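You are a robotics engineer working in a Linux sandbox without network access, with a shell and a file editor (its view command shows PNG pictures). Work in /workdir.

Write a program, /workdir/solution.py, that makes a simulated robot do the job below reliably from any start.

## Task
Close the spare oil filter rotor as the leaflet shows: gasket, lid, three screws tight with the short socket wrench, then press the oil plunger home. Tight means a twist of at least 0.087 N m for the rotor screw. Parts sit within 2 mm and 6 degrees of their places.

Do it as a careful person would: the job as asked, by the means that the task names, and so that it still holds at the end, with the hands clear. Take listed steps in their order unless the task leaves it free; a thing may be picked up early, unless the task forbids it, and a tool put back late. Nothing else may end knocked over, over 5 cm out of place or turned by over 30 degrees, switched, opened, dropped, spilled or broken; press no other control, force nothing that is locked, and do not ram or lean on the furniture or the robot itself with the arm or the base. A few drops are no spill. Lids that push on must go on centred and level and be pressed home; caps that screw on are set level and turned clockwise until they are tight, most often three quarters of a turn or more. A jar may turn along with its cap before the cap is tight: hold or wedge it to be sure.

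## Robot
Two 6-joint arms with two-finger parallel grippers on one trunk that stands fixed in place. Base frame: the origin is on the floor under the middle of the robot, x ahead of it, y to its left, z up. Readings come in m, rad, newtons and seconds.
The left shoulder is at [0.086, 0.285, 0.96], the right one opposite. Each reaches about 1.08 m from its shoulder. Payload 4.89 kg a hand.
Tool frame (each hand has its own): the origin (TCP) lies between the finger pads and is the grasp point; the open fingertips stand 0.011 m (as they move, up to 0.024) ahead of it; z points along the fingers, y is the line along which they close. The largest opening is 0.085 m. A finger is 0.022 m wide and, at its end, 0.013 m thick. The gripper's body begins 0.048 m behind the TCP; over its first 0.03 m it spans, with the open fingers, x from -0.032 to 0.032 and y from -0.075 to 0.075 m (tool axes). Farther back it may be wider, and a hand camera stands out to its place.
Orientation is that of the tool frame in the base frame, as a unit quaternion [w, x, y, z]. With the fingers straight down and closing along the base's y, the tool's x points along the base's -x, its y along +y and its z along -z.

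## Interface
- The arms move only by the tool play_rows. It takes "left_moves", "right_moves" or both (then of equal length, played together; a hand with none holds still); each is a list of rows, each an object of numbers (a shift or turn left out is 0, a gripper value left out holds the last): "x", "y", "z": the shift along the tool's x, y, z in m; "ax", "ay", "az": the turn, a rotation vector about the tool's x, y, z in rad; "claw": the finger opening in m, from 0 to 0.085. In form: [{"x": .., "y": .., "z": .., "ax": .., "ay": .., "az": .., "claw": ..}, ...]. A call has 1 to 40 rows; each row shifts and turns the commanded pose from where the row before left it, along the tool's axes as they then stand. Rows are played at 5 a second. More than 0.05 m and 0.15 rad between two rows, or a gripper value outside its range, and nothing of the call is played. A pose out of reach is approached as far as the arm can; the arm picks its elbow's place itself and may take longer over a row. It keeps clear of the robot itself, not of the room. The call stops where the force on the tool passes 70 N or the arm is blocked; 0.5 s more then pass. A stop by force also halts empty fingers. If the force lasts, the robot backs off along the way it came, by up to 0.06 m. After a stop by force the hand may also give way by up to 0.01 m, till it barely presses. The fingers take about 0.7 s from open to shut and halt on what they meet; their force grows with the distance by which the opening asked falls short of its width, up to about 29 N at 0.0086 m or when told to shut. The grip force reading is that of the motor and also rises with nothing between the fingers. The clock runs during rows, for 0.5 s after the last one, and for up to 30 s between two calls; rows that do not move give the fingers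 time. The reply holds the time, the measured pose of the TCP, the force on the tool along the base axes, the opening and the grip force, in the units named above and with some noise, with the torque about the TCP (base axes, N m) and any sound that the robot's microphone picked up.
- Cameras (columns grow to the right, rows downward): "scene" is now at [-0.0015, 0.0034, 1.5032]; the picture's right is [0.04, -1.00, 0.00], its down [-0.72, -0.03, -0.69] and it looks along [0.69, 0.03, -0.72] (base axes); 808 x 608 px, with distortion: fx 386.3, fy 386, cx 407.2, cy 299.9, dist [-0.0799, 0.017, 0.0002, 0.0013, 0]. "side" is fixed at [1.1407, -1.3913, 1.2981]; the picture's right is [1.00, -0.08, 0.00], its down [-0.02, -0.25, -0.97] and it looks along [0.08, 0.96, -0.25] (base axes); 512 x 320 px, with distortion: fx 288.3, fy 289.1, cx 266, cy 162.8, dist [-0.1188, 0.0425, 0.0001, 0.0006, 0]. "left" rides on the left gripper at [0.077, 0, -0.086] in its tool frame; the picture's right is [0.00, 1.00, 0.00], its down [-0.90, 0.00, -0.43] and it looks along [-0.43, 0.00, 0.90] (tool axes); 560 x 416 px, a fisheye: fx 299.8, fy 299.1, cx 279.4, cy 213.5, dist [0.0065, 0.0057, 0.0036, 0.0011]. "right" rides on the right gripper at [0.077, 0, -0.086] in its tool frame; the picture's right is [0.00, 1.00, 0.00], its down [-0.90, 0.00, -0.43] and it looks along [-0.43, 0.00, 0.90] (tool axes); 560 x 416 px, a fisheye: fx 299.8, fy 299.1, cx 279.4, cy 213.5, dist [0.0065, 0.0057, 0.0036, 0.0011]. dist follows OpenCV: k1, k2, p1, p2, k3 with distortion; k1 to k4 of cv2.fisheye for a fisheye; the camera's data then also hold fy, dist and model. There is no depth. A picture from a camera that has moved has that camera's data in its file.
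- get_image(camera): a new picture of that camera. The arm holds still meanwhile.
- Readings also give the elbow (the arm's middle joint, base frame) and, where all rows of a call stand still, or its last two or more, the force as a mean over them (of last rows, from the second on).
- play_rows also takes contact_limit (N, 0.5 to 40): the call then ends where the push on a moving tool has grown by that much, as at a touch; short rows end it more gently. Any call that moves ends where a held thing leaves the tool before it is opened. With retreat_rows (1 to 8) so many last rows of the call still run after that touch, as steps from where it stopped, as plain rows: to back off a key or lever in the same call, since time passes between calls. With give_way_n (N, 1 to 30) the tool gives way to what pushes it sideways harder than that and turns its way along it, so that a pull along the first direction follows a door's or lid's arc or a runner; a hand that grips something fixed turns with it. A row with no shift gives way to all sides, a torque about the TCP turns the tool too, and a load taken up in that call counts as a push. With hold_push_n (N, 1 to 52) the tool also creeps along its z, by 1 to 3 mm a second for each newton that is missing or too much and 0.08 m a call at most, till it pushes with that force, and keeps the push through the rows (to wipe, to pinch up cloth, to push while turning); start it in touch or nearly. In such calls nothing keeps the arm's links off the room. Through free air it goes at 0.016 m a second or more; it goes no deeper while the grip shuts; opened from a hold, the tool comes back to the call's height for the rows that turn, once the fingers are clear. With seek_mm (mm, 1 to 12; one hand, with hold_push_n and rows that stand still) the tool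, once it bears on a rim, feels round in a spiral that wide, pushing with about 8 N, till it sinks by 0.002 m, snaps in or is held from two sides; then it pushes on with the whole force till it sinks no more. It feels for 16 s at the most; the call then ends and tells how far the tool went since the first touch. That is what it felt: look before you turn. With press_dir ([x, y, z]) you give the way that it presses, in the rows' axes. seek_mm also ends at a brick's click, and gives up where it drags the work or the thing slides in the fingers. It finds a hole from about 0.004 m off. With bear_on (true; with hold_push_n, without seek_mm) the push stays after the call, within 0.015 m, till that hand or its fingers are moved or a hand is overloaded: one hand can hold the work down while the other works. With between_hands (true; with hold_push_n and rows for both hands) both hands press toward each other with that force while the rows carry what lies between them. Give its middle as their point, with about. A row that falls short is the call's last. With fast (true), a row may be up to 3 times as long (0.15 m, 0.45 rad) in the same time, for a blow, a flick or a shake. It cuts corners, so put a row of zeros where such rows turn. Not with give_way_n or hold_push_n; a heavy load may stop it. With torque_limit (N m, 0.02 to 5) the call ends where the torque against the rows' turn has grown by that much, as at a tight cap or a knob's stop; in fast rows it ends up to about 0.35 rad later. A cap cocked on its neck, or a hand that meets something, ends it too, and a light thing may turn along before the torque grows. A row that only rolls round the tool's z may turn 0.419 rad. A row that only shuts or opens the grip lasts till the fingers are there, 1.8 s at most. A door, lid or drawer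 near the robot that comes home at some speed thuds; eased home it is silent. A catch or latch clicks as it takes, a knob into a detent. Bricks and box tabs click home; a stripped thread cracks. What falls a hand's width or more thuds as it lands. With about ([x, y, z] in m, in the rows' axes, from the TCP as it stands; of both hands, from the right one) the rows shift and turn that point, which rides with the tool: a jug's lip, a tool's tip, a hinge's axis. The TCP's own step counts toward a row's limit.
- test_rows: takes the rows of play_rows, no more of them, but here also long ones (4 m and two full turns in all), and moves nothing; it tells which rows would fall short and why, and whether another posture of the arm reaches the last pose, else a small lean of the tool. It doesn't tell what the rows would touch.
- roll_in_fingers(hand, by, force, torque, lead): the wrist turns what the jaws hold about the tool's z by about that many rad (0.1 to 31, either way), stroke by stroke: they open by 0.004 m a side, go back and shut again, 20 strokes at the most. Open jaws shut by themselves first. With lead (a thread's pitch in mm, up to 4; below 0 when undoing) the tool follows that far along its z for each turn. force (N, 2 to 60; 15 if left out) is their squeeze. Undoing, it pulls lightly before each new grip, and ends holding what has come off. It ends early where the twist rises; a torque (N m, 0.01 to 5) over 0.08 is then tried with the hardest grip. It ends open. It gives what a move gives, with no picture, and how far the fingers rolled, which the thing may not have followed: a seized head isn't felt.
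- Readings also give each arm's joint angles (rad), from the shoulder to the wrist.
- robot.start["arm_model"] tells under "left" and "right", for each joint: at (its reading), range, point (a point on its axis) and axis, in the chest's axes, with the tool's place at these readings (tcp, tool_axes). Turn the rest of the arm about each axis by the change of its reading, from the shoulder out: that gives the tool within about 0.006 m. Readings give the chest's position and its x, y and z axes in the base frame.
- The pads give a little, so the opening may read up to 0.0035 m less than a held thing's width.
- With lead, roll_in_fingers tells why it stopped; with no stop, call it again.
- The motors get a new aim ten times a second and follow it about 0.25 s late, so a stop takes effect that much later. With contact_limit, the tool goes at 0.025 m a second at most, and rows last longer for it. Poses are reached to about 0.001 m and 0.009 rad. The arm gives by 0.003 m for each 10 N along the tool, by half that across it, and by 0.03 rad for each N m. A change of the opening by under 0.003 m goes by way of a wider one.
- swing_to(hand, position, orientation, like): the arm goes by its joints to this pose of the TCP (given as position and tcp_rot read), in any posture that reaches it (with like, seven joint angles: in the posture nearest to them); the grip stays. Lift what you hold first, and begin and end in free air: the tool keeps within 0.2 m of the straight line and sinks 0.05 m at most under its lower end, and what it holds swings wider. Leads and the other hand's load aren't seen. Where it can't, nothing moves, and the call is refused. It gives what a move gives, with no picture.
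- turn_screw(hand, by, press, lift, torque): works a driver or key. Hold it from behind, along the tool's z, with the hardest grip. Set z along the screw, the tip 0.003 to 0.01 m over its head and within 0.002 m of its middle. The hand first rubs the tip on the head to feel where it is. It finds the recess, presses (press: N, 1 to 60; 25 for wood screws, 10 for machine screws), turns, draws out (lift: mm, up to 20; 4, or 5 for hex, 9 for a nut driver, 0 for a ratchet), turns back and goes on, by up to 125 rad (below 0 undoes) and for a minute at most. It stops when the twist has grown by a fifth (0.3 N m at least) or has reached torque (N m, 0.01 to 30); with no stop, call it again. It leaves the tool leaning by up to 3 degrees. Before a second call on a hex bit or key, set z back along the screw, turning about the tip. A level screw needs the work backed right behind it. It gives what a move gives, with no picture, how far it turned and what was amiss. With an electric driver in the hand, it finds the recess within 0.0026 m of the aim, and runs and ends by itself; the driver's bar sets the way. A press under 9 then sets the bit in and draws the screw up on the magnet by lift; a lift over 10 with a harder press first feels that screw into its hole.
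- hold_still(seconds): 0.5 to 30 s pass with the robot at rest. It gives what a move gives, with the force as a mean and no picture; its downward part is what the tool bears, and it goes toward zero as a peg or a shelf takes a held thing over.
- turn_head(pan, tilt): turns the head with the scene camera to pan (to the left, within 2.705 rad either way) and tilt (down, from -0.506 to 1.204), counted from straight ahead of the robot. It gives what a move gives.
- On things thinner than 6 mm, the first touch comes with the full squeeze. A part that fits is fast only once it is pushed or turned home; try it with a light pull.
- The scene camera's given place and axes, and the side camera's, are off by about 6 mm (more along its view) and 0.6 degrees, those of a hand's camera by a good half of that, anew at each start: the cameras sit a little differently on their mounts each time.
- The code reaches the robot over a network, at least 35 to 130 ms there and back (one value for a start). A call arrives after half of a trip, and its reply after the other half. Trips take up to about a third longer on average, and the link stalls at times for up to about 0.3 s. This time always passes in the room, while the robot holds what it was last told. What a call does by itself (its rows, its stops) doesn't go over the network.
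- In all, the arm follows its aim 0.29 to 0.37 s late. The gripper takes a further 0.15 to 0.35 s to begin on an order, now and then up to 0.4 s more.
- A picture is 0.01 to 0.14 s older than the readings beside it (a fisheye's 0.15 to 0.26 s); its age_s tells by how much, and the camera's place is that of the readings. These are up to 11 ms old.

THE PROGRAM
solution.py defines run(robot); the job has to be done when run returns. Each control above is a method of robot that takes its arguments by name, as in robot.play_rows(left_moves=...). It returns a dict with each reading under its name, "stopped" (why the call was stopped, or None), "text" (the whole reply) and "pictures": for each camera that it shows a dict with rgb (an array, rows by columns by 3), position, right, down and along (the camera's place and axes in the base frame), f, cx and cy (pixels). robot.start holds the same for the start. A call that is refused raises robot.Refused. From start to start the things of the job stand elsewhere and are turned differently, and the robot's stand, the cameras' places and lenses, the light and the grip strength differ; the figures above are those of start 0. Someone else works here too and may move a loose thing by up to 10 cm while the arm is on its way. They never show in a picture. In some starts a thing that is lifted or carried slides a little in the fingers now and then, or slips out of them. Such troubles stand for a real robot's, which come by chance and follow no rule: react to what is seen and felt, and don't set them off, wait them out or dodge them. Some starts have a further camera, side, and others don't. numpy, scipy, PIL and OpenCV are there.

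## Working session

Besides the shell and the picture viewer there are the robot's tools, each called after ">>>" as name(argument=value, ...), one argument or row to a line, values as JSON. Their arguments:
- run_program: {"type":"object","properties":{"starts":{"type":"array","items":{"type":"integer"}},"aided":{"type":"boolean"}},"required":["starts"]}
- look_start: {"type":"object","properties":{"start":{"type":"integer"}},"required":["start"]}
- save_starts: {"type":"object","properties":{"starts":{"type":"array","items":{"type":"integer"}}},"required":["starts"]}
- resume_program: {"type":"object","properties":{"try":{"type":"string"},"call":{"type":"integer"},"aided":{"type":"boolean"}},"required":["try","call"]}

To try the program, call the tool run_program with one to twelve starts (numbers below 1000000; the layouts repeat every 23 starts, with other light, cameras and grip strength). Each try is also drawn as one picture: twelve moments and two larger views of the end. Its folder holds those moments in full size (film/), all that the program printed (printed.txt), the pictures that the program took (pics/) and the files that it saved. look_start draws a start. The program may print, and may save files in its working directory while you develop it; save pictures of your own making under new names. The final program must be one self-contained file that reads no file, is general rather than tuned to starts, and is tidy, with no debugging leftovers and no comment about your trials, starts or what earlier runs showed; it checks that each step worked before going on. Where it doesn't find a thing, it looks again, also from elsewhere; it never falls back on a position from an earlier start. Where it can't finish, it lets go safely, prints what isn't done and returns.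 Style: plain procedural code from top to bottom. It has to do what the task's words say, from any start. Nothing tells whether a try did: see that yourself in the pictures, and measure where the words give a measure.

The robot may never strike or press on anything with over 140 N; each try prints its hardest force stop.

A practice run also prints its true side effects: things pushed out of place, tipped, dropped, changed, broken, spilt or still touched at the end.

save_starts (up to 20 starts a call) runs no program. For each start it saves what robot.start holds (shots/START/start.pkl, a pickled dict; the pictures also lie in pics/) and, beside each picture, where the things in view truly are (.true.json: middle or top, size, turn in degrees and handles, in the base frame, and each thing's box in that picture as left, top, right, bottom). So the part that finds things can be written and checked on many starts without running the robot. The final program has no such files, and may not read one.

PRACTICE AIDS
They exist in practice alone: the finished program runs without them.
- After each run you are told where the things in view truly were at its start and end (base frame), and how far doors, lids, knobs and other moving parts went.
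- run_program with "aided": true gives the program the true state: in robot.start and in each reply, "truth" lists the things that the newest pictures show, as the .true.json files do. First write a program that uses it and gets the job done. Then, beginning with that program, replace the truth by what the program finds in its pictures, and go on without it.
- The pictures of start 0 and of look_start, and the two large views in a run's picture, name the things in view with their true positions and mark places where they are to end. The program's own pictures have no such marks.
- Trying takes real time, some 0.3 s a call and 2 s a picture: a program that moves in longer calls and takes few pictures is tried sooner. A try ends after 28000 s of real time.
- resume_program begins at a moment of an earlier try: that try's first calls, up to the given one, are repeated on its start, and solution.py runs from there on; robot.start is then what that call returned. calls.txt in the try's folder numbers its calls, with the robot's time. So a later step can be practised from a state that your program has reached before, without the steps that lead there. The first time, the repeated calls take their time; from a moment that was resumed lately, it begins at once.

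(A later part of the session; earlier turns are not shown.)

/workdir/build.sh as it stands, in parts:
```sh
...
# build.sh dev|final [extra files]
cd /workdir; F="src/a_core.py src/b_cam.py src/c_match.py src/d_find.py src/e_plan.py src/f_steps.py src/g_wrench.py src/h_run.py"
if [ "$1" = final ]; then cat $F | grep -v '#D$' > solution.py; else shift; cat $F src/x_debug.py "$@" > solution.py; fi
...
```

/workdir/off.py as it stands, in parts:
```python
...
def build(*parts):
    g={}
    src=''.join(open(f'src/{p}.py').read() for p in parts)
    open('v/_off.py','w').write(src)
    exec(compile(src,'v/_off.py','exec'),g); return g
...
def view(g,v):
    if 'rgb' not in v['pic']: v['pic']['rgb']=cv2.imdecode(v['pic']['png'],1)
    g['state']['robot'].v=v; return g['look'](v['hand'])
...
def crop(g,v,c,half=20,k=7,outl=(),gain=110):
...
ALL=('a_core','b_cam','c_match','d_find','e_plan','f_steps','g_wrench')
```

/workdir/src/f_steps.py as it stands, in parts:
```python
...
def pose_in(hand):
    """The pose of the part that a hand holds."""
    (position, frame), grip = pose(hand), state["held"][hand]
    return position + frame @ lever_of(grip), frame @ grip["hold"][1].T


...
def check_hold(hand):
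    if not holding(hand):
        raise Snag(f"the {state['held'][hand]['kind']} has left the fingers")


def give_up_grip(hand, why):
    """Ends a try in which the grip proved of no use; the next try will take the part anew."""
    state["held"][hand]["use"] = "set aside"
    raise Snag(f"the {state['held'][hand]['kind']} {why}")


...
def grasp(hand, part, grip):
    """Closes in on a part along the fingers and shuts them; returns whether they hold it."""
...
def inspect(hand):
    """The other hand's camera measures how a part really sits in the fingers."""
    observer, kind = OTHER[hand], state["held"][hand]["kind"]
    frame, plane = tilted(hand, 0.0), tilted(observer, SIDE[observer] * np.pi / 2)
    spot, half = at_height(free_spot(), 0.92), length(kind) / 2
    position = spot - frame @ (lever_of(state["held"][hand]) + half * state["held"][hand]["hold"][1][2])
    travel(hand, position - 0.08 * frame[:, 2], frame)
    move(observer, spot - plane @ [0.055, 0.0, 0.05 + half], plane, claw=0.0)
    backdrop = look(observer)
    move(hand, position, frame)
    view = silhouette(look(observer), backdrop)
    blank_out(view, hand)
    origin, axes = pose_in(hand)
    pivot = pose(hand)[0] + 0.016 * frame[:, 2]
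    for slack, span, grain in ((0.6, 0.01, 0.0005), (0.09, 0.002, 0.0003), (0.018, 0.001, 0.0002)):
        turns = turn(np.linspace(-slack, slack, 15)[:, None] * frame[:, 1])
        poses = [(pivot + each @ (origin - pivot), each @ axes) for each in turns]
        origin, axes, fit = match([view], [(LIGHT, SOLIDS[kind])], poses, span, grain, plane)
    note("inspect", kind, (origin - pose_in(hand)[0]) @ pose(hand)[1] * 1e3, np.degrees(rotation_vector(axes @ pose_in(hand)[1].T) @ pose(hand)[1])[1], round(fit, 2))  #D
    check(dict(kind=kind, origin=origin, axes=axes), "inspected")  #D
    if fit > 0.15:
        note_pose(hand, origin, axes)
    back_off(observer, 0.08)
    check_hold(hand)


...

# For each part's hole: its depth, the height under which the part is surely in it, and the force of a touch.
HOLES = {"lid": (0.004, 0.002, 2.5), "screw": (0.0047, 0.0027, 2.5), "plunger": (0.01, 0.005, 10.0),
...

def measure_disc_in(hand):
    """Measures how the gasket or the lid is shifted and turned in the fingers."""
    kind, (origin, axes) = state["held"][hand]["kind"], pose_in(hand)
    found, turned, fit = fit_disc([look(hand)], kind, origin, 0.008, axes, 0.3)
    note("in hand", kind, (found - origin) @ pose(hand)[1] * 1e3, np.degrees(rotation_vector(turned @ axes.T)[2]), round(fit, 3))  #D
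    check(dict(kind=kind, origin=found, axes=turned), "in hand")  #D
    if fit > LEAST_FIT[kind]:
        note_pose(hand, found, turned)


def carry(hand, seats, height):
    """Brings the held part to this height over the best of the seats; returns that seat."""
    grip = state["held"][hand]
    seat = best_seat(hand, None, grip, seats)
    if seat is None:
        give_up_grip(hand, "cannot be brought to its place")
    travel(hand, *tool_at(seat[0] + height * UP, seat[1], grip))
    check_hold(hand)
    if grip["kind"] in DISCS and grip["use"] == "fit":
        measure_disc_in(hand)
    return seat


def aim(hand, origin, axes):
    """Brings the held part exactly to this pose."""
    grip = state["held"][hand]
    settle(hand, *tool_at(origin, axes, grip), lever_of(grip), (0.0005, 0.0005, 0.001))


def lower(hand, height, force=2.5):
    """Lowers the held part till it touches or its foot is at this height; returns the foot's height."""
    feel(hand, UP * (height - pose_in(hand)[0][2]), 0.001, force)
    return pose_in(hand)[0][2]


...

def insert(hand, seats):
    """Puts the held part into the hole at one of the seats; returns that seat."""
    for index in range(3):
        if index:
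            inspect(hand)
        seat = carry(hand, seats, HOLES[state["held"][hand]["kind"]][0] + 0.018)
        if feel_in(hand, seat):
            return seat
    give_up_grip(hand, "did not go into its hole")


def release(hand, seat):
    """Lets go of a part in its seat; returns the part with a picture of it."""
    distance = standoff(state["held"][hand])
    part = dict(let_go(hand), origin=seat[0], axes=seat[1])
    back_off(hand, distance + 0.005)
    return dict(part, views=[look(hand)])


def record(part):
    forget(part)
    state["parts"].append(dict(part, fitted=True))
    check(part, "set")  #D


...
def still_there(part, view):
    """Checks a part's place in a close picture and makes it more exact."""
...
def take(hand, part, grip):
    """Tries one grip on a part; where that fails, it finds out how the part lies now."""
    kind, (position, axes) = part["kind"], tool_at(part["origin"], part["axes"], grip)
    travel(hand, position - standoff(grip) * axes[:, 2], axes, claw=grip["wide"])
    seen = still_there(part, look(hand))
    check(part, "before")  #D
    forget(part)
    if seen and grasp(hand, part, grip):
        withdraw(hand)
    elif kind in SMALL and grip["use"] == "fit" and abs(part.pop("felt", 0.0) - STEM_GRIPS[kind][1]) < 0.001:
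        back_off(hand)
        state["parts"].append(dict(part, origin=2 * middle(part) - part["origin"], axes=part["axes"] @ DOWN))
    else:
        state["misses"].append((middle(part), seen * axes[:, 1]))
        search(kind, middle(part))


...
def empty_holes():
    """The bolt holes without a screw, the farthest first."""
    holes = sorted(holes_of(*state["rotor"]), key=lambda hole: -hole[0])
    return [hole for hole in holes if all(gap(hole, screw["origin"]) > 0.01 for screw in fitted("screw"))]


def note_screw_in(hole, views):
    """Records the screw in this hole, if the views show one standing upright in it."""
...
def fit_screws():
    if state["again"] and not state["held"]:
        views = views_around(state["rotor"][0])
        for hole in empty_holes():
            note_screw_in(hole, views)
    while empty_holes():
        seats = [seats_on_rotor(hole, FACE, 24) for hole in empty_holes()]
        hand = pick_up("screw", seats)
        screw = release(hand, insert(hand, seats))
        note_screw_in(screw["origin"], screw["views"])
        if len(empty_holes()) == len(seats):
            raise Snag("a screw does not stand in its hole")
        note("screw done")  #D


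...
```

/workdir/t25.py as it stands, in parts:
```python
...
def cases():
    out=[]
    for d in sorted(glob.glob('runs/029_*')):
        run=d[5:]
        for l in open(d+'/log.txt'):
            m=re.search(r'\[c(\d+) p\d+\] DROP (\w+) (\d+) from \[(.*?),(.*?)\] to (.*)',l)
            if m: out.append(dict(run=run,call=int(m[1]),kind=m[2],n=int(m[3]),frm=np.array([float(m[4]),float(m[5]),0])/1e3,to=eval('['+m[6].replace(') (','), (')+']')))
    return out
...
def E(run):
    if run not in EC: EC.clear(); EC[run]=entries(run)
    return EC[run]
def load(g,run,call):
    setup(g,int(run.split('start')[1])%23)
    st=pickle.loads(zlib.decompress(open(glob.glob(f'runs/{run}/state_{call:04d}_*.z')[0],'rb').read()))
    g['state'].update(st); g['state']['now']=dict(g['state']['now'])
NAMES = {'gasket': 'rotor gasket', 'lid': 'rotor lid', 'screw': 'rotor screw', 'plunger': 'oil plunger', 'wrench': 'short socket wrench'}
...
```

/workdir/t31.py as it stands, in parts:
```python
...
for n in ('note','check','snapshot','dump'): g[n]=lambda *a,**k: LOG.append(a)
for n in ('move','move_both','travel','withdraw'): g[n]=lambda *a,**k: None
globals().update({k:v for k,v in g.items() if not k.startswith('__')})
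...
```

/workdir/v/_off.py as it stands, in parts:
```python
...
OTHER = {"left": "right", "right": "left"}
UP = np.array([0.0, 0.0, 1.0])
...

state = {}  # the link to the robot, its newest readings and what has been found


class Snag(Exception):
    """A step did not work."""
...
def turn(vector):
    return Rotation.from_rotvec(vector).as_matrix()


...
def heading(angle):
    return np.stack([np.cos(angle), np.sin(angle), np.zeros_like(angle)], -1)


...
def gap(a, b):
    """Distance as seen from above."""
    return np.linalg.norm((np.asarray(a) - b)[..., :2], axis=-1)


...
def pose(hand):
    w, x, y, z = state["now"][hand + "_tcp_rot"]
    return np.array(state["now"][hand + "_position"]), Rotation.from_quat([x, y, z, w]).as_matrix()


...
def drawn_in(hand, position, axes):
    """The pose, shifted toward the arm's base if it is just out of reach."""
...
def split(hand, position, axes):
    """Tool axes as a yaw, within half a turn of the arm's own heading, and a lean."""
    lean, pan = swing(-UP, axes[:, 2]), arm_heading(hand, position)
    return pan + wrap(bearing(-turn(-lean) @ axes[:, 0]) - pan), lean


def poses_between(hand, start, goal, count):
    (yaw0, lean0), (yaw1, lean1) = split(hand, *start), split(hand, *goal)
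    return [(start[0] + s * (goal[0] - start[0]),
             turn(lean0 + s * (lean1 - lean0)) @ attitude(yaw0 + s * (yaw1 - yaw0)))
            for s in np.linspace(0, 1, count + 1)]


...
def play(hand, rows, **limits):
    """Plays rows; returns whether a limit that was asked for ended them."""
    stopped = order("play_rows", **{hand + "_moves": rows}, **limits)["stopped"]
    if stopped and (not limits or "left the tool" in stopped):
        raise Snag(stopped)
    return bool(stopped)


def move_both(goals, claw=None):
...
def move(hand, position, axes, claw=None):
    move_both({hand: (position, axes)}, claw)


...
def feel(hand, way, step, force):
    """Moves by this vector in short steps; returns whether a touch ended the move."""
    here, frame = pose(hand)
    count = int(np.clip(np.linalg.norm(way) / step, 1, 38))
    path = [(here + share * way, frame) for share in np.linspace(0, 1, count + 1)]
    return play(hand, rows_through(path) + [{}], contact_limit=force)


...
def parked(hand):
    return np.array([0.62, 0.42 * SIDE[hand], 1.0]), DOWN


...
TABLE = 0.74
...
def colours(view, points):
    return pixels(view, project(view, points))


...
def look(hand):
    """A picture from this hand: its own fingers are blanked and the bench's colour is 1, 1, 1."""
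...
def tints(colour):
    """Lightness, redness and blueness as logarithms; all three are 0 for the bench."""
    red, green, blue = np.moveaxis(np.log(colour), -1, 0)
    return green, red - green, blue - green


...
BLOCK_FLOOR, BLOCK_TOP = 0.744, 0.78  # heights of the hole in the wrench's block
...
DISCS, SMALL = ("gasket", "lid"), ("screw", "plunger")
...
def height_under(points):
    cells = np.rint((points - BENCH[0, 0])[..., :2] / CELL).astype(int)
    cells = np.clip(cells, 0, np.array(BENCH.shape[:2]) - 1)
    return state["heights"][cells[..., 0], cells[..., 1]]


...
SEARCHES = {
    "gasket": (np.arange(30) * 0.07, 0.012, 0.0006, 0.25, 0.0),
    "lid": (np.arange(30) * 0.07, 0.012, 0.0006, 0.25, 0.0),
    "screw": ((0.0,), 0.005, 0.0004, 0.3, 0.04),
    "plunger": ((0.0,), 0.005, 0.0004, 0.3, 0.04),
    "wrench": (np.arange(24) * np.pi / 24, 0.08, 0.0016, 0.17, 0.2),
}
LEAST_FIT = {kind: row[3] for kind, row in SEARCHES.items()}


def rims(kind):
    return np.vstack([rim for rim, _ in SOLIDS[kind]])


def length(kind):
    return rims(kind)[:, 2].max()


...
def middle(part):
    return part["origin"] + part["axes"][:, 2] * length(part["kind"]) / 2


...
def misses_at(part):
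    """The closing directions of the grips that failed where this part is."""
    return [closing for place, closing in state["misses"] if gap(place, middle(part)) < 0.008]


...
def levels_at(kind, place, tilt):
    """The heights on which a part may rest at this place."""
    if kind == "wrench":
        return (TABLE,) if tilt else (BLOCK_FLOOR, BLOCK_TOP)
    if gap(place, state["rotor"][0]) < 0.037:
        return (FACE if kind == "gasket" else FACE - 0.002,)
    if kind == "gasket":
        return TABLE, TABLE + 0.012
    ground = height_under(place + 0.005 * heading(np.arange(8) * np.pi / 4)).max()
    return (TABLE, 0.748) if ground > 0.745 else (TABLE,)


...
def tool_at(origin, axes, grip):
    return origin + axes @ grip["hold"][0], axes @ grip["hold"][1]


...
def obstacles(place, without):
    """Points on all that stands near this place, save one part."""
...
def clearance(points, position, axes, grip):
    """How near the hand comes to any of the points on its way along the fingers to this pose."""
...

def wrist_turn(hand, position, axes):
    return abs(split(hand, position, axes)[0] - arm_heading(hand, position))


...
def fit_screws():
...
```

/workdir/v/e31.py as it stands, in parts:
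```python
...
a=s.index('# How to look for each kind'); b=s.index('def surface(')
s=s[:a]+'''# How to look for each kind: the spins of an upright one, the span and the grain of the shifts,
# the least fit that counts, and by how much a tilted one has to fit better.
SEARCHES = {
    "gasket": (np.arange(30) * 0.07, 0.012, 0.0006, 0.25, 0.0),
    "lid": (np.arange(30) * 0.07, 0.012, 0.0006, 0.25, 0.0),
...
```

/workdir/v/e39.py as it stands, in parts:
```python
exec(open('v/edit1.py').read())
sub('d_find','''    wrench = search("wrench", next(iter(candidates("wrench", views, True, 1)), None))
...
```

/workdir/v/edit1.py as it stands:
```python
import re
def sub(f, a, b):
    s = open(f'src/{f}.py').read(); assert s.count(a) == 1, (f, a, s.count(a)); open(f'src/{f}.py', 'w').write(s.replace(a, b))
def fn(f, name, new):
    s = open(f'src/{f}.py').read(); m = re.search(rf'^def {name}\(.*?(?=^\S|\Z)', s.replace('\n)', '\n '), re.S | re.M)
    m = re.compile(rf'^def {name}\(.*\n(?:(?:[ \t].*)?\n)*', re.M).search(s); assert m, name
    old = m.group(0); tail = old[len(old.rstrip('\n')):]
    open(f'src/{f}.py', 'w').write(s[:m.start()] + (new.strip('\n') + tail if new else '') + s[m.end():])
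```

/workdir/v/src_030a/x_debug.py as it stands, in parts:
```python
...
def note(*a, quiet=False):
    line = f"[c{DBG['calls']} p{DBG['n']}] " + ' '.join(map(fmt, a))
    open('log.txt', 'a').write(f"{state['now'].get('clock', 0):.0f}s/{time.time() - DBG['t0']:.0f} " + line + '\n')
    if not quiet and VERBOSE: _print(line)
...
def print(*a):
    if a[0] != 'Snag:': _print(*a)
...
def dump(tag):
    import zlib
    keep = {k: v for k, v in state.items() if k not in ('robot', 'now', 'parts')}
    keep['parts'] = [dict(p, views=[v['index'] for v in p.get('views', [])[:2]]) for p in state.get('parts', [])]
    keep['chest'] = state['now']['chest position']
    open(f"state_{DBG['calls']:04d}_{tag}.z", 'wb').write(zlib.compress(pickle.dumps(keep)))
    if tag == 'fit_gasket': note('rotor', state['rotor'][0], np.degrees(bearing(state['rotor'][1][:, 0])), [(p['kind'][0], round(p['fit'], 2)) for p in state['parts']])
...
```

View /workdir/v/a.png

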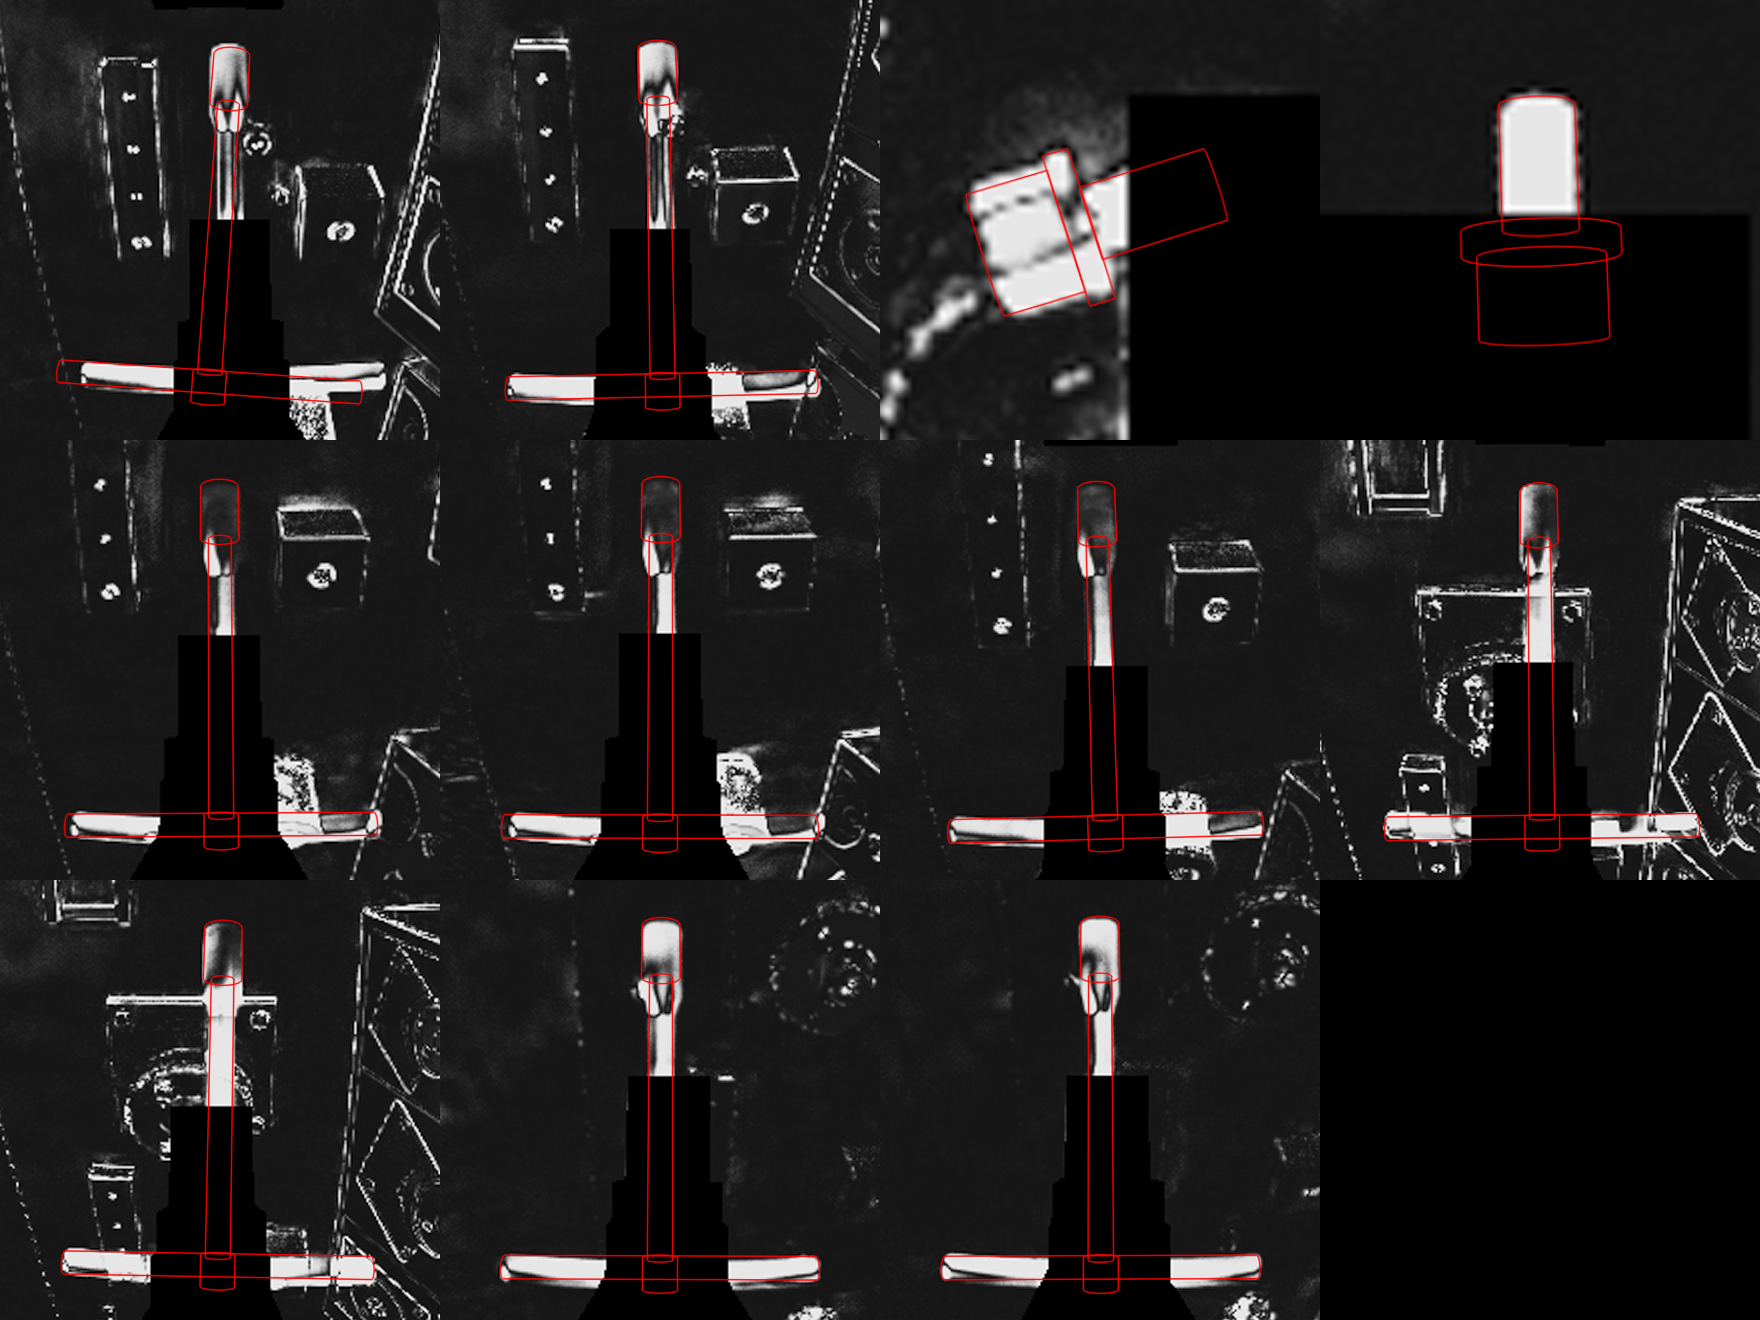

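```bash
cd /workdir; cat t25.py t28.py; ls v/*.pkl
```

```text
# drop-test cases
from off import *
import re,zlib,os
def cases():
    out=[]
    for d in sorted(glob.glob('runs/029_*')):
        run=d[5:]
        for l in open(d+'/log.txt'):
            m=re.search(r'\[c(\d+) p\d+\] DROP (\w+) (\d+) from \[(.*?),(.*?)\] to (.*)',l)
            if m: out.append(dict(run=run,call=int(m[1]),kind=m[2],n=int(m[3]),frm=np.array([float(m[4]),float(m[5]),0])/1e3,to=eval('['+m[6].replace(') (','), (')+']')))
    return out
EC={}
def E(run):
    if run not in EC: EC.clear(); EC[run]=entries(run)
    return EC[run]
def load(g,run,call):
    setup(g,int(run.split('start')[1])%23)
    st=pickle.loads(zlib.decompress(open(glob.glob(f'runs/{run}/state_{call:04d}_*.z')[0],'rb').read()))
    g['state'].update(st); g['state']['now']=dict(g['state']['now'])
NAMES = {'gasket': 'rotor gasket', 'lid': 'rotor lid', 'screw': 'rotor screw', 'plunger': 'oil plunger', 'wrench': 'short socket wrench'}
if __name__=='__main__':
    g=build(*ALL); g['note']=lambda *a,**k:None
    ims=[]
    for c in cases():
        if c['kind'] not in sys.argv[1].split(',') or not c['to']: continue
        load(g,c['run'],c['call']); xy,z,tilt=c['to'][0]
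        if z<0.5: continue
        p=g['state']['rotor'][0]+[*np.array(eval(xy))/1e3,0]; p[2]=z
        half,k={'wrench':(140,1),'lid':(70,2),'gasket':(70,2)}.get(c['kind'],(20,4))
        if len(sys.argv)>2 and not eval(sys.argv[2]): continue
        row=[crop(g,view(g,E(c['run'])[c['n']+i]),p,half,k) for i in range(3)]
        cv2.putText(row[0],f"{c['run'][-2:]} {c['n']} z{z} t{tilt}",(2,12),0,0.4,(255,0,0))
        ims.append(np.hstack(row))
    w=1700//ims[0].shape[1]
    ims+=[ims[0]*0]*(-len(ims)%w)
    cv2.imwrite('v/out.png',np.vstack([np.hstack(ims[i:i+w]) for i in range(0,len(ims),w)])[...,::-1])
from t25 import *
g=build(*ALL); LOG=[]; g['note']=lambda *a,**k:LOG.append(a); S=g['state']
np.set_printoptions(precision=1,suppress=True,linewidth=200)
import multiprocessing as mp
def one(c):
    load(g,c['run'],c['call']); kind=c['kind']; e=E(c['run']); LOG.clear()
    views=[view(g,e[c['n']+i]) for i in range(3)]; rot=S['rotor'][0]
    T=[]
    for i in range(3):
        for t in e[c['n']+i]['truth']:
            if t['name']==NAMES[kind] and all(np.linalg.norm(np.array(t['centre'])-u['centre'])>.003 for u in T): T.append(t)
    near=rot+c['frm']; P=g['likely_parts'](kind,views,g['TILTS'][kind],near); ims=[]
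    s=f"{c['run'][-2:]} {c['n']:2d}"; tl=lambda p:np.degrees(np.arccos(np.clip(p['axes'][2,2],-1,1)))
    def show(p,m,txt):
        vs=(p['views'] if p else views)[:3]; vs=vs+vs[:1]*(3-len(vs))
        r=[crop(g,v,m,20,3,[(g['look_of'](kind,p['axes'])[:1],p['origin'],p['axes'],(255,0,0))] if p and i==0 else []) for i,v in enumerate(vs)]
        r=np.hstack(r); cv2.putText(r,s[:5]+' '+txt,(2,12),0,0.4,(255,255,0)); ims.append(r)
    used=set()
    for t in T:
        if g['gap'](near,t['centre'])>0.13 or any(g['gap'](g['middle'](p),t['centre'])<.004 for p in S['parts']): continue
        M=[i for i,p in enumerate(P) if g['gap'](g['middle'](p),t['centre'])<.007]
        if M:
            p=P[M[0]]; used|=set(M); d=(np.array(t['centre'])-g['middle'](p))*1e3; B=g['believable'](p)
            bad=not B or abs(tl(p)-t['tilt'])>12 or np.linalg.norm(d)>2.5
            s+=f" | {'B' if B else '-'}{p['fit']:.2f}"+(f" t{tl(p):.0f}/{t['tilt']} {d}" if bad else '')
            if bad: show(p,g['middle'](p),f"{p['fit']:.2f} t{t['tilt']}")
        else: s+=f" | MISS t{t['tilt']} {((t['centre']-rot)[:2]*1e3).round()}"; show(None,np.array(t['centre']),'miss')
    F=[p for i,p in enumerate(P) if i not in used and all(g['gap'](g['middle'](p),t['centre'])>.007 for t in T)]
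    if F and g['believable'](F[0]): p=F[0]; s+=f" || FALSE {p['fit']:.2f} t{tl(p):.0f} {((g['middle'](p)-rot)[:2]*1e3).round()}"; show(p,g['middle'](p),f"false {p['fit']:.2f}")
    return s,ims
if __name__=='__main__':
    C=[c for c in cases() if c['kind'] in sys.argv[1].split(',')]
    with mp.Pool(2) as p: R=p.map(one,C,1)
    print('\n'.join(r[0] for r in R)); ims=[i for r in R for i in r[1]]; ims+=[ims[0]*0]*(-len(ims)%4)
    cv2.imwrite('v/out.png',np.vstack([np.hstack(ims[i:i+4]) for i in range(0,len(ims),4)])[...,::-1])
v/heights.pkl
v/heights0.pkl
v/heights1.pkl
v/mounts.pkl
v/study0.pkl
v/study1.pkl
v/study5.pkl
```

```bash
cd /workdir; cat > t34.py <<'E'
# features of true and false small-part candidates
from t25 import *
g=build(*ALL); g['note']=lambda *a,**k:None; S=g['state']
import multiprocessing as mp
def one(c):
    load(g,c['run'],c['call']); S['misses']=[]; kind=c['kind']; e=E(c['run'])
    views=[view(g,e[i]) for i in range(c['n'],c['n']+c.get('k',3))]; T=[]
    if c.get('fitted'): S['parts']=[p for p in S['parts'] if p['kind']!='screw' or p.get('fitted')]
    for v in e[c['n']:c['n']+c.get('k',3)]:
        T+=[t for t in v['truth'] if t['name']==NAMES[kind]]
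    out=[]
    for p in g['likely_parts'](kind,views,g['TILTS'][kind],None if c.get('k') else S['rotor'][0]+c['frm']):
        m=g['middle'](p); t=[t for t in T if g['gap'](m,t['centre'])<.005]
        if p['fit']<0.26 and not t: continue
        head=p['origin']+p['axes'][:,2]*(0.012 if kind=='screw' else 0.016)
        core=np.vstack([g['colours'](view(g,e[0]) if 0 else v,head+0.0015*g['heading'](g['THIRDS'])[None]) for v in p['views']])
        ring=np.vstack([g['colours'](v,m+0.011*g['heading'](np.arange(12)*np.pi/6)[None]) for v in p['views']])
        out.append(dict(run=c['run'],n=c['n'],kind=kind,true=bool(t),fit=p['fit'],bel=bool(g['believable'](p)),stray='stray' in p,tilt=np.degrees(np.arccos(np.clip(p['axes'][2,2],-1,1))),core=np.nanmedian(g['tints'](core),(1,2)),ring=np.nanmedian(g['tints'](ring),(1,2)),place=m-S['rotor'][0],survey=bool(c.get('k')),
            im=np.hstack([crop(g,v,m,16,3) for v in (p['views']*2)[:2]])))
    return out
if __name__=='__main__':
    warnings.simplefilter('ignore')
    C=[c for c in cases() if c['kind'] in ('screw','plunger')]
    call=int(glob.glob('runs/030_start58/state_*fit_screws.z')[-1].split('_')[2]) if 0 else max(int(f.split('state_')[1][:4]) for f in glob.glob('runs/030_start58/state_*fit_screws.z') if int(f.split('state_')[1][:4])<300)
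    for n in (38,65,113): C.append(dict(run='030_start58',call=call,kind='screw',n=n,k=8))
    with mp.Pool(2) as p: R=sum(p.map(one,C,1),[])
    pickle.dump(R,open('v/feat.pkl','wb')); print(len(R))
E
timeout 580 python3 t34.py 2>&1 | tail -3; python3 - <<'E'
import pickle,numpy as np
np.set_printoptions(precision=2,suppress=True)
R=pickle.load(open('/workdir/v/feat.pkl','rb'))
for kind in ('screw','plunger'):
  for true in (True,False):
    X=sorted([r for r in R if r['kind']==kind and r['true']==true and (true or r['bel'])],key=lambda r:r['fit']*(1 if true else -1)); print(kind,true,len(X))
    for r in X[:14]: print('  ',r['run'][-2:],r['n'],f"{r['fit']:.2f} t{r['tilt']:.0f}",'B' if r['bel'] else '-','stray'*r['stray'],r['core'],r['ring'],(r['place']*1e3).round())
    if X: print('   core range',np.nanmin([r['core'] for r in X],0),np.nanmax([r['core'] for r in X],0))
E
```

```text
237
screw True 44
   33 62 0.35 t0 B  [-0.63  0.07  0.  ] [-0.28 -0.02  0.  ] [ 62.   3. -44.]
   33 70 0.37 t0 B  [-0.55  0.08 -0.  ] [-0.1  -0.02  0.05] [ -23. -153.  -44.]
   26 62 0.38 t100 B  [-0.87  0.08  0.  ] [-0.45 -0.    0.05] [-45. -88. -46.]
   26 66 0.38 t100 B  [-0.92  0.07  0.01] [-0.47 -0.01  0.05] [-44. -89. -46.]
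   28 74 0.40 t71 B  [-0.52  0.06  0.02] [-0.05 -0.01  0.07] [-67. -33. -47.]
   33 66 0.41 t0 B  [-0.61  0.08  0.02] [-0.27 -0.01  0.02] [ 62.   3. -44.]
   32 36 0.44 t71 B stray [-0.53  0.11 -0.05] [ 0.08  0.12 -0.37] [-25. -19.   9.]
   28 78 0.49 t0 B  [-0.57  0.09  0.01] [-0.   -0.    0.05] [-14. -89. -44.]
   23 28 0.49 t0 B  [-0.72  0.08  0.  ] [ 0.01 -0.01  0.04] [-111.   63.  -44.]
   28 78 0.50 t71 B  [-0.33  0.1   0.01] [-0.03 -0.01  0.05] [-68. -34. -47.]
   31 59 0.53 t71 B  [-0.62  0.1   0.01] [-0.4   0.    0.04] [ -40. -111.  -39.]
   28 70 0.53 t0 B  [-0.6   0.07 -0.02] [-0.03 -0.03  0.04] [ -11. -218.  -44.]
   33 70 0.54 t100 B  [-0.61  0.04  0.02] [-0.07 -0.02  0.05] [ 39. -95. -46.]
   31 51 0.54 t0 B  [-0.62  0.1   0.03] [0.03 0.   0.07] [  1. -79. -44.]
   core range [-0.99  0.04 -0.06] [-0.24  0.12  0.05]
screw False 64
   30 37 0.58 t71 B stray [-0.61  0.1  -0.02] [ 0.01  0.18 -0.49] [19.  2.  9.]
   30 33 0.56 t71 B stray [-0.49  0.08 -0.01] [-0.14  0.2  -0.54] [18.  8.  9.]
   25 32 0.46 t71 B  [-0.9   0.08 -0.  ] [-0.01 -0.01  0.06] [-47.  81. -47.]
   23 32 0.43 t0 B  [-0.73  0.06 -0.  ] [-0.24  0.01  0.01] [-10. 136. -44.]
   26 66 0.42 t71 B  [-1.08  0.06 -0.11] [-0.51 -0.   -0.06] [ 59.  13. -47.]
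   28 74 0.41 t71 B  [0.05 0.08 0.02] [-0.15 -0.37 -0.13] [-40.  46. -47.]
   31 59 0.40 t100 B  [-0.5  -0.04  0.02] [ 0.05 -0.27 -0.09] [-116.   92.  -46.]
   24 32 0.39 t71 B  [-0.63 -0.01  0.  ] [-0.13 -0.02 -0.01] [ 59. -39. -47.]
   31 59 0.39 t100 B  [-0.5  -0.04  0.03] [ 0.03 -0.22 -0.07] [-118.  100.  -46.]
   34 70 0.39 t71 B  [-0.21 -0.01  0.07] [ 0.03 -0.31 -0.1 ] [-45.  57. -39.]
   31 47 0.39 t71 B  [-0.45 -0.03  0.03] [ 0.09 -0.21 -0.04] [-118.  104.  -47.]
   58 113 0.39 t71 B  [-0.77  0.12 -0.08] [-0.28  0.05 -0.02] [252. 359. -47.]
   34 70 0.38 t71 B  [-0.61 -0.03  0.05] [ 0.14 -0.39 -0.14] [-18.  56. -39.]
   26 66 0.38 t100 B  [-0.6   0.01  0.03] [-0.   -0.01  0.02] [ 59. -45. -46.]
   core range [-1.08 -0.11 -0.11] [0.29 0.12 0.15]
plunger True 6
   28 82 0.35 t90 B  [0.61 0.05 0.12] [-0.09  0.02  0.05] [  24. -152.  -45.]
   24 40 0.35 t90 B  [ 0.44 -0.04  0.12] [-0.17  0.    0.02] [ -13. -229.  -45.]
   26 71 0.38 t90 B  [0.36 0.04 0.11] [-0.14  0.01  0.05] [-78.  64. -45.]
   32 40 0.42 t90 B  [0.37 0.03 0.06] [-0.21  0.    0.03] [-21. -78. -45.]
   34 78 0.45 t90 B  [0.38 0.03 0.1 ] [0.02 0.01 0.05] [ 17. -86. -45.]
   29 78 0.69 t0 B  [0.03 0.04 0.09] [-0.02  0.02  0.05] [  1. -87. -41.]
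   core range [ 0.03 -0.04  0.06] [0.61 0.05 0.12]
plunger False 2
   25 48 0.37 t30 B  [0.31 0.06 0.06] [-0.05 -0.02  0.06] [-18. -69. -40.]
   32 40 0.31 t90 B  [-0.02 -0.34 -0.17] [-0.06 -0.21 -0.16] [ 45. -36. -45.]
   core range [-0.02 -0.34 -0.17] [0.31 0.06 0.06]
```

```bash
cd /workdir; python3 - <<'E'
import pickle,numpy as np,cv2
np.set_printoptions(precision=2,suppress=True)
R=pickle.load(open('/workdir/v/feat.pkl','rb'))
X=[r for r in R if r['kind']=='screw' and not r['true'] and r['bel'] and r['core'][0]<-0.15 and r['core'][1]>0.015 and abs(r['core'][2])<0.09]
X.sort(key=lambda r:-r['fit']); print(len(X)); ims=[]
for r in X:
    print('  ',r['run'][-2:],r['n'],f"{r['fit']:.2f} t{r['tilt']:.0f}",'stray'*r['stray'],r['core'],r['ring'],(r['place']*1e3).round()); im=r['im'].copy(); cv2.putText(im,f"{r['fit']:.2f}",(2,12),0,0.4,(255,255,0)); ims.append(im)
ims+=[ims[0]*0]*(-len(ims)%6); cv2.imwrite('v/a.png',np.vstack([np.hstack(ims[i:i+6]) for i in range(0,len(ims),6)])[...,::-1])
T=np.array([r['core'] for r in R if r['kind']=='screw' and r['true']]); print(T.mean(0),T.std(0))
E
```

```text
12
   30 37 0.58 t71 stray [-0.61  0.1  -0.02] [ 0.01  0.18 -0.49] [19.  2.  9.]
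   30 33 0.56 t71 stray [-0.49  0.08 -0.01] [-0.14  0.2  -0.54] [18.  8.  9.]
   25 32 0.46 t71  [-0.9   0.08 -0.  ] [-0.01 -0.01  0.06] [-47.  81. -47.]
   23 32 0.43 t0  [-0.73  0.06 -0.  ] [-0.24  0.01  0.01] [-10. 136. -44.]
   58 113 0.39 t71  [-0.77  0.12 -0.08] [-0.28  0.05 -0.02] [252. 359. -47.]
   26 62 0.37 t100  [-0.93  0.06 -0.08] [-0.48  0.01 -0.03] [ 58.  12. -38.]
   29 66 0.36 t0  [-0.36  0.02 -0.01] [ 0.16  0.01 -0.1 ] [-28. 165. -44.]
   25 32 0.35 t71  [-0.52  0.02  0.03] [-0.03 -0.01  0.03] [ 59. -43. -47.]
   29 66 0.32 t100  [-0.52  0.03 -0.02] [-0.08  0.02 -0.02] [-89. 135. -46.]
   23 32 0.32 t71  [-0.72  0.08  0.02] [-0.54  0.07  0.03] [-153.    2.  -47.]
   29 66 0.31 t71  [-0.26  0.07 -0.06] [ 0.06  0.05 -0.12] [ 22.  59. -47.]
   23 32 0.30 t0  [-0.82  0.1   0.03] [-0.46  0.06  0.04] [-153.   52.  -44.]
[-0.64  0.08 -0.  ] [0.2  0.02 0.03]
```

View /workdir/v/a.png

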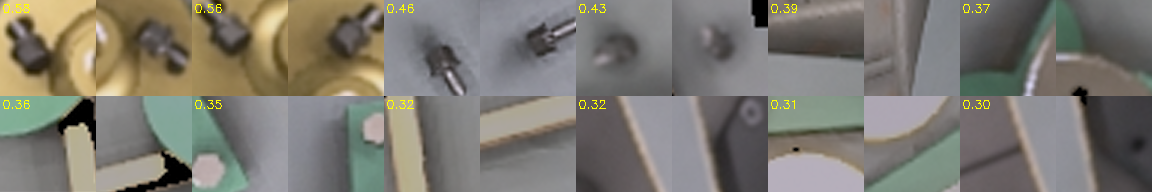

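```bash
cd /workdir; cat > v/e40.py <<'E'
exec(open('v/edit1.py').read())
# ---- colours
sub('d_find','''LEAST_FIT = {kind: row[3] for kind, row in SEARCHES.items()}
''','''LEAST_FIT = {kind: row[3] for kind, row in SEARCHES.items()}
# Where each kind shows its colour (a radius and a height), and the least and the most of its three tints.
COLOURS = {
    "gasket": (0.032, 0.001, (-9, -9, -9), (9, -0.1, 9)),
    "lid": (0.032, 0.007, (-9, -0.1, -9), (9, 9, -0.1)),
    "screw": (0.0015, 0.012, (-1.5, 0.022, -0.1), (-0.12, 0.2, 0.1)),
    "plunger": (0.0015, 0.016, (-0.5, -0.12, -0.1), (9, 0.15, 0.3)),
    "wrench": (0.0015, 0.121, (-0.7, -0.12, -0.12), (9, 0.15, 0.3)),
}
''')
fn('d_find','believable','''
def mean_tints(views, centre, radius):
    """The usual tints of a level ring in these views; zero if none of them shows it."""
    seen = np.vstack([colours(view, centre + radius * heading(np.arange(12) * np.pi / 6)[None]) for view in views])
    return np.zeros(3) if np.isnan(seen).all() else np.nanmedian(tints(seen), (1, 2))


def believable(part):
    """Whether a part fits its pictures well and has the right colours in and around it."""
    radius, z, least, most = COLOURS[part["kind"]]
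    inside = mean_tints(part["views"], part["origin"] + z * part["axes"][:, 2], radius)
    part["inside"] = inside  #D
    if part["fit"] < LEAST_FIT[part["kind"]] or (inside < least).any() or (inside > most).any():
        return False
    if part["kind"] not in SMALL or "stray" in part:
        return True
    light, red, blue = mean_tints(part["views"], middle(part), 0.011)
    buried = height_under(middle(part)) > TABLE + 0.01 and part["origin"][2] < TABLE + 0.02
    return light > -0.8 and red - blue < 0.35 and not buried
''')
sub('d_find','''        return (TABLE,) if tilt else (BLOCK_FLOOR, BLOCK_TOP)
''','''        if "block" in state and gap(place, state["block"][0]) > 0.05:
            return (TABLE,)
        return (TABLE,) if tilt else (BLOCK_FLOOR, BLOCK_TOP)
''')
# ---- inspect
sub('f_steps','travel(hand, position - 0.08 * frame[:, 2], frame)','travel(hand, position - (0.07 + 2 * half) * frame[:, 2], frame)')
sub('f_steps','''((0.6, 0.01, 0.0005), (0.09, 0.002, 0.0003), (0.018, 0.001, 0.0002)):
        turns = turn(np.linspace(-slack, slack, 15)''','''((0.6, 0.01 + half / 4, 0.0006), (0.09, 0.003, 0.0003), (0.018, 0.001, 0.0002)):
        turns = turn(np.linspace(-slack, slack, 25)''')
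# ---- trust a part that was found again at the same place
sub('f_steps','''    seen = still_there(part, look(hand))
''','''    seen = still_there(part, look(hand)) or bool(misses_at(part))
''')
# ---- insertion
s=open('src/f_steps.py').read()
a=s.index("# For each part's hole"); b=s.index('def measure_disc_in')
s=s[:a]+'''# For each part's hole: its depth, and the push with which the part is felt into it.
HOLES = {"lid": (0.004, 0), "screw": (0.0047, 5), "plunger": (0.01, 8), "wrench": (0.036, 8)}


'''+s[b:]
open('src/f_steps.py','w').write(s)
fn('f_steps','feel_in','''
def ease_in(hand, seat):
    """Lowers the lid by light touches, which do not drag the gasket; returns whether it went in."""
    for offset in np.r_[np.zeros((2, 3)), 0.001 * heading(np.arange(5) * 2.5)]:
        aim(hand, seat[0] + offset + 0.009 * UP, seat[1])
        proud = lower(hand, seat[0][2] - 0.002) - seat[0][2]
        note("touch", "lid", offset[:2] * 1e3, (pose_in(hand)[0] - seat[0]) * 1e3)  #D
        check_hold(hand)
        if proud < 0.002:
            return True
    return False


def feel_in(hand, seat):
    """Seeks the hole in a small spiral; returns whether the held part went in."""
    kind = state["held"][hand]["kind"]
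    depth, push = HOLES[kind]
    aim(hand, seat[0] + (depth + 0.006) * UP, seat[1])
    for _ in range(4 if kind == "wrench" else 2):
        play(hand, [{}] * 3, hold_push_n=push, seek_mm=3, press_dir=(-UP @ pose(hand)[1]).tolist())
        note("seek", kind, (pose_in(hand)[0] - seat[0]) * 1e3, str(state["now"]["stopped"])[-110:-45])  #D
        check_hold(hand)
        if kind == "screw":
            if feel(hand, 0.007 * UP, 0.001, 3.0):  # its thread has caught, so it resists a light pull
                return True
        elif pose_in(hand)[0][2] - seat[0][2] < 0.45 * depth:
            return True
    return False
''')
fn('f_steps','insert','''
def insert(hand, seats):
    """Puts the held part into the hole at one of the seats; returns that seat."""
    kind = state["held"][hand]["kind"]
    for index in range(3):
        if index:
            inspect(hand)
        seat = carry(hand, seats, HOLES[kind][0] + 0.018)
        if (ease_in if kind == "lid" else feel_in)(hand, seat):
            return seat
        position, axes = pose(hand)
        move(hand, position + (HOLES[kind][0] + 0.015) * UP, axes)
    give_up_grip(hand, "did not go into its hole")
''')
sub('f_steps','''        screw = release(hand, insert(hand, seats))
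        note_screw_in(screw["origin"], screw["views"])
        if len(empty_holes()) == len(seats):
            raise Snag("a screw does not stand in its hole")
''','''        record(release(hand, insert(hand, seats)))
''')
# ---- low carry
fn('a_core','withdraw','''
def withdraw(hand, height=CLEAR):
    """Backs the hand out along its fingers, up to this height."""
    move(hand, *raised(hand, *pose(hand), height))
''')
fn('a_core','raised','''
def raised(hand, position, axes, height):
    return drawn_in(hand, position - axes[:, 2] * max(height - position[2], 0.0) / max(-axes[2, 2], 0.5), axes)
''')
fn('a_core','travel','''
def travel(hand, position, axes, claw=None, height=CLEAR):
    """Goes up, across at this height and down along the fingers, with the other hand out of the way."""
    for each, level in ((OTHER[hand], CLEAR), (hand, height)):
        if pose(each)[0][2] < raised(each, *pose(each), level)[0][2] - 0.005:
            withdraw(each, level)
    move_both({hand: raised(hand, position, axes, height), OTHER[hand]: parked(OTHER[hand])}, claw)
    move(hand, position, axes)
''')
sub('a_core','''
state = {}''','''CLEAR = 0.935  # the height of the TCP at which a hand and its load pass over all on the bench

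state = {}''')
for f in ('d_find',):
    s=open(f'src/{f}.py').read(); print(s.count('0.935')); open(f'src/{f}.py','w').write(s.replace('0.935','CLEAR'))
sub('e_plan','''def wrist_turn(''','''def passes(position, axes, grip):
    """Whether a hand and its load have room at this pose."""
    points = obstacles(position, None)
    load = position + (rims(grip["kind"]) - grip["hold"][0]) @ grip["hold"][1] @ axes.T
    below = gap(points, load.mean(0)) < gap(load, load.mean(0)).max() + 0.02
    return clearance(points, position, axes, grip) > 0.014 and (points[below, 2] < load[:, 2].min() - 0.016).all()


def carrying_height(hand, goal):
    """The lowest safe height for the held part's way, so that it would not fall far."""
    for height in np.arange(0.84, CLEAR, 0.012):
        way = poses_between(hand, raised(hand, *pose(hand), height), raised(hand, *goal, height), 12)
        if all(passes(position, axes, state["held"][hand]) for position, axes in way):
            return height
    return CLEAR


def wrist_turn(''')
sub('f_steps','''    travel(hand, *tool_at(seat[0] + height * UP, seat[1], grip))
''','''    goal = tool_at(seat[0] + height * UP, seat[1], grip)
    note("carry", grip["kind"], carrying_height(hand, goal), quiet=True)  #D
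    travel(hand, *goal, height=carrying_height(hand, goal))
''')
sub('f_steps','''    if seen and grasp(hand, part, grip):
        withdraw(hand)
    elif kind''','''    if seen and grasp(hand, part, grip):
        return
    if kind''')
E
python3 v/e40.py; sed -i "s/+(f\" LEAN/+(' '+str(p['inside']) if os.environ.get('C') and p['kind'][0] in os.environ['C'] else '')+(f\" LEAN/" t31.py
(C=glwps timeout 575 python3 t31.py $(cd runs; ls -d 028* 030*) > v/m1.txt 2>&1 & C=glwps timeout 575 python3 t31.py $(cd runs; ls -d 029* 031*) > v/m2.txt 2>&1; wait); python3 - <<'E'
import re,numpy as np,collections
D=collections.defaultdict(list)
for l in open('/workdir/v/m1.txt').readlines()+open('/workdir/v/m2.txt').readlines():
    M=re.findall(r'(\w) (0\.\d\d) ([\d.]+)/([-\d.]+) \[(.*?)\]',l)
    if ''.join(m[0] for m in M)!='glwpsss' or max(float(m[2]) for m in M)>2.2: print(l[:400])
    for m in M: D[m[0]].append([float(m[1]),float(m[2])]+list(map(float,m[4].split())))
for k,v in D.items(): print(k,len(v),np.min(v,0),np.max(v,0))
E
```

```text
3
028_start58 21 17s g 0.43 0.5/0.2 [ 0.31 -0.41 -0.17] | l 0.65 0.8/0.2 [-0.03  0.19 -0.54] | w 0.34 0.4/0.0 [0.39 0.02 0.05] | p 0.68 1.0/0.0 [0.53 0.03 0.09] | s 0.51 1.3/0.1 [-0.92  0.07 -0.01] | s 0.49 0.6/0.1 [-0.41  0.09  0.01] [([0.85, -0.13, 0.744], np.float64(1.0), 0.34)]

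030_start47 21 19s g 0.42 1.2/0.2 [ 0.26 -0.42 -0.17] | l 0.70 1.6/0.2 [ 0.05  0.19 -0.55] | w 0.35 1.3/0.0 [0.44 0.06 0.03] | p 0.55 2.0/0.0 [0.16 0.06 0.06] | s 0.61 2.3/0.1 [-0.61  0.08 -0.03] | s 0.60 1.5/0.1 [-0.38  0.07  0.02] | s 0.52 1.7/0.1 [-0.83  0.06 -0.01] [([0.85, -0.129, 0.744], np.float64(1.0), 0.35)]

030_start58 21 14s g 0.44 0.6/0.2 [ 0.29 -0.42 -0.17] | l 0.67 1.0/0.2 [-0.03  0.18 -0.55] | w 0.34 0.4/0.0 [0.41 0.03 0.06] | p 0.67 0.8/0.0 [0.53 0.03 0.09] | s 0.50 1.5/0.1 [-0.91  0.08 -0.01] | s 0.48 0.5/0.1 [-0.4   0.09  0.01] [([0.85, -0.13, 0.744], np.float64(1.0), 0.34)]

029_start29 21 15s g 0.36 0.7/0.2 [ 0.21 -0.31 -0.11] | l 0.67 0.6/0.2 [ 0.05  0.18 -0.56] | w 0.34 1.1/0.0 [0.39 0.02 0.02] | p 0.61 1.1/0.2 [-0.08  0.07  0.05] LEAN30(true 29) | s 0.64 0.7/0.1 [-0.74  0.09 -0.02] | s 0.58 0.7/0.1 [-1.04  0.08 -0.03] [([0.8, -0.181, 0.744], np.float64(1.0), 0.34)]

g 33 [ 0.33  0.1   0.21 -0.44 -0.19] [ 0.46  1.7   0.41 -0.31 -0.11]
l 33 [ 0.34  0.3  -0.21  0.17 -0.58] [ 0.72  2.    0.1   0.26 -0.51]
w 33 [ 0.29  0.2  -0.08 -0.01 -0.04] [0.38 1.3  0.49 0.12 0.13]
p 33 [ 0.33  0.2  -0.23  0.02  0.02] [0.75 2.   0.64 0.1  0.14]
s 96 [ 0.34  0.1  -1.08  0.05 -0.07] [ 0.72  2.3  -0.15  0.16  0.05]
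```

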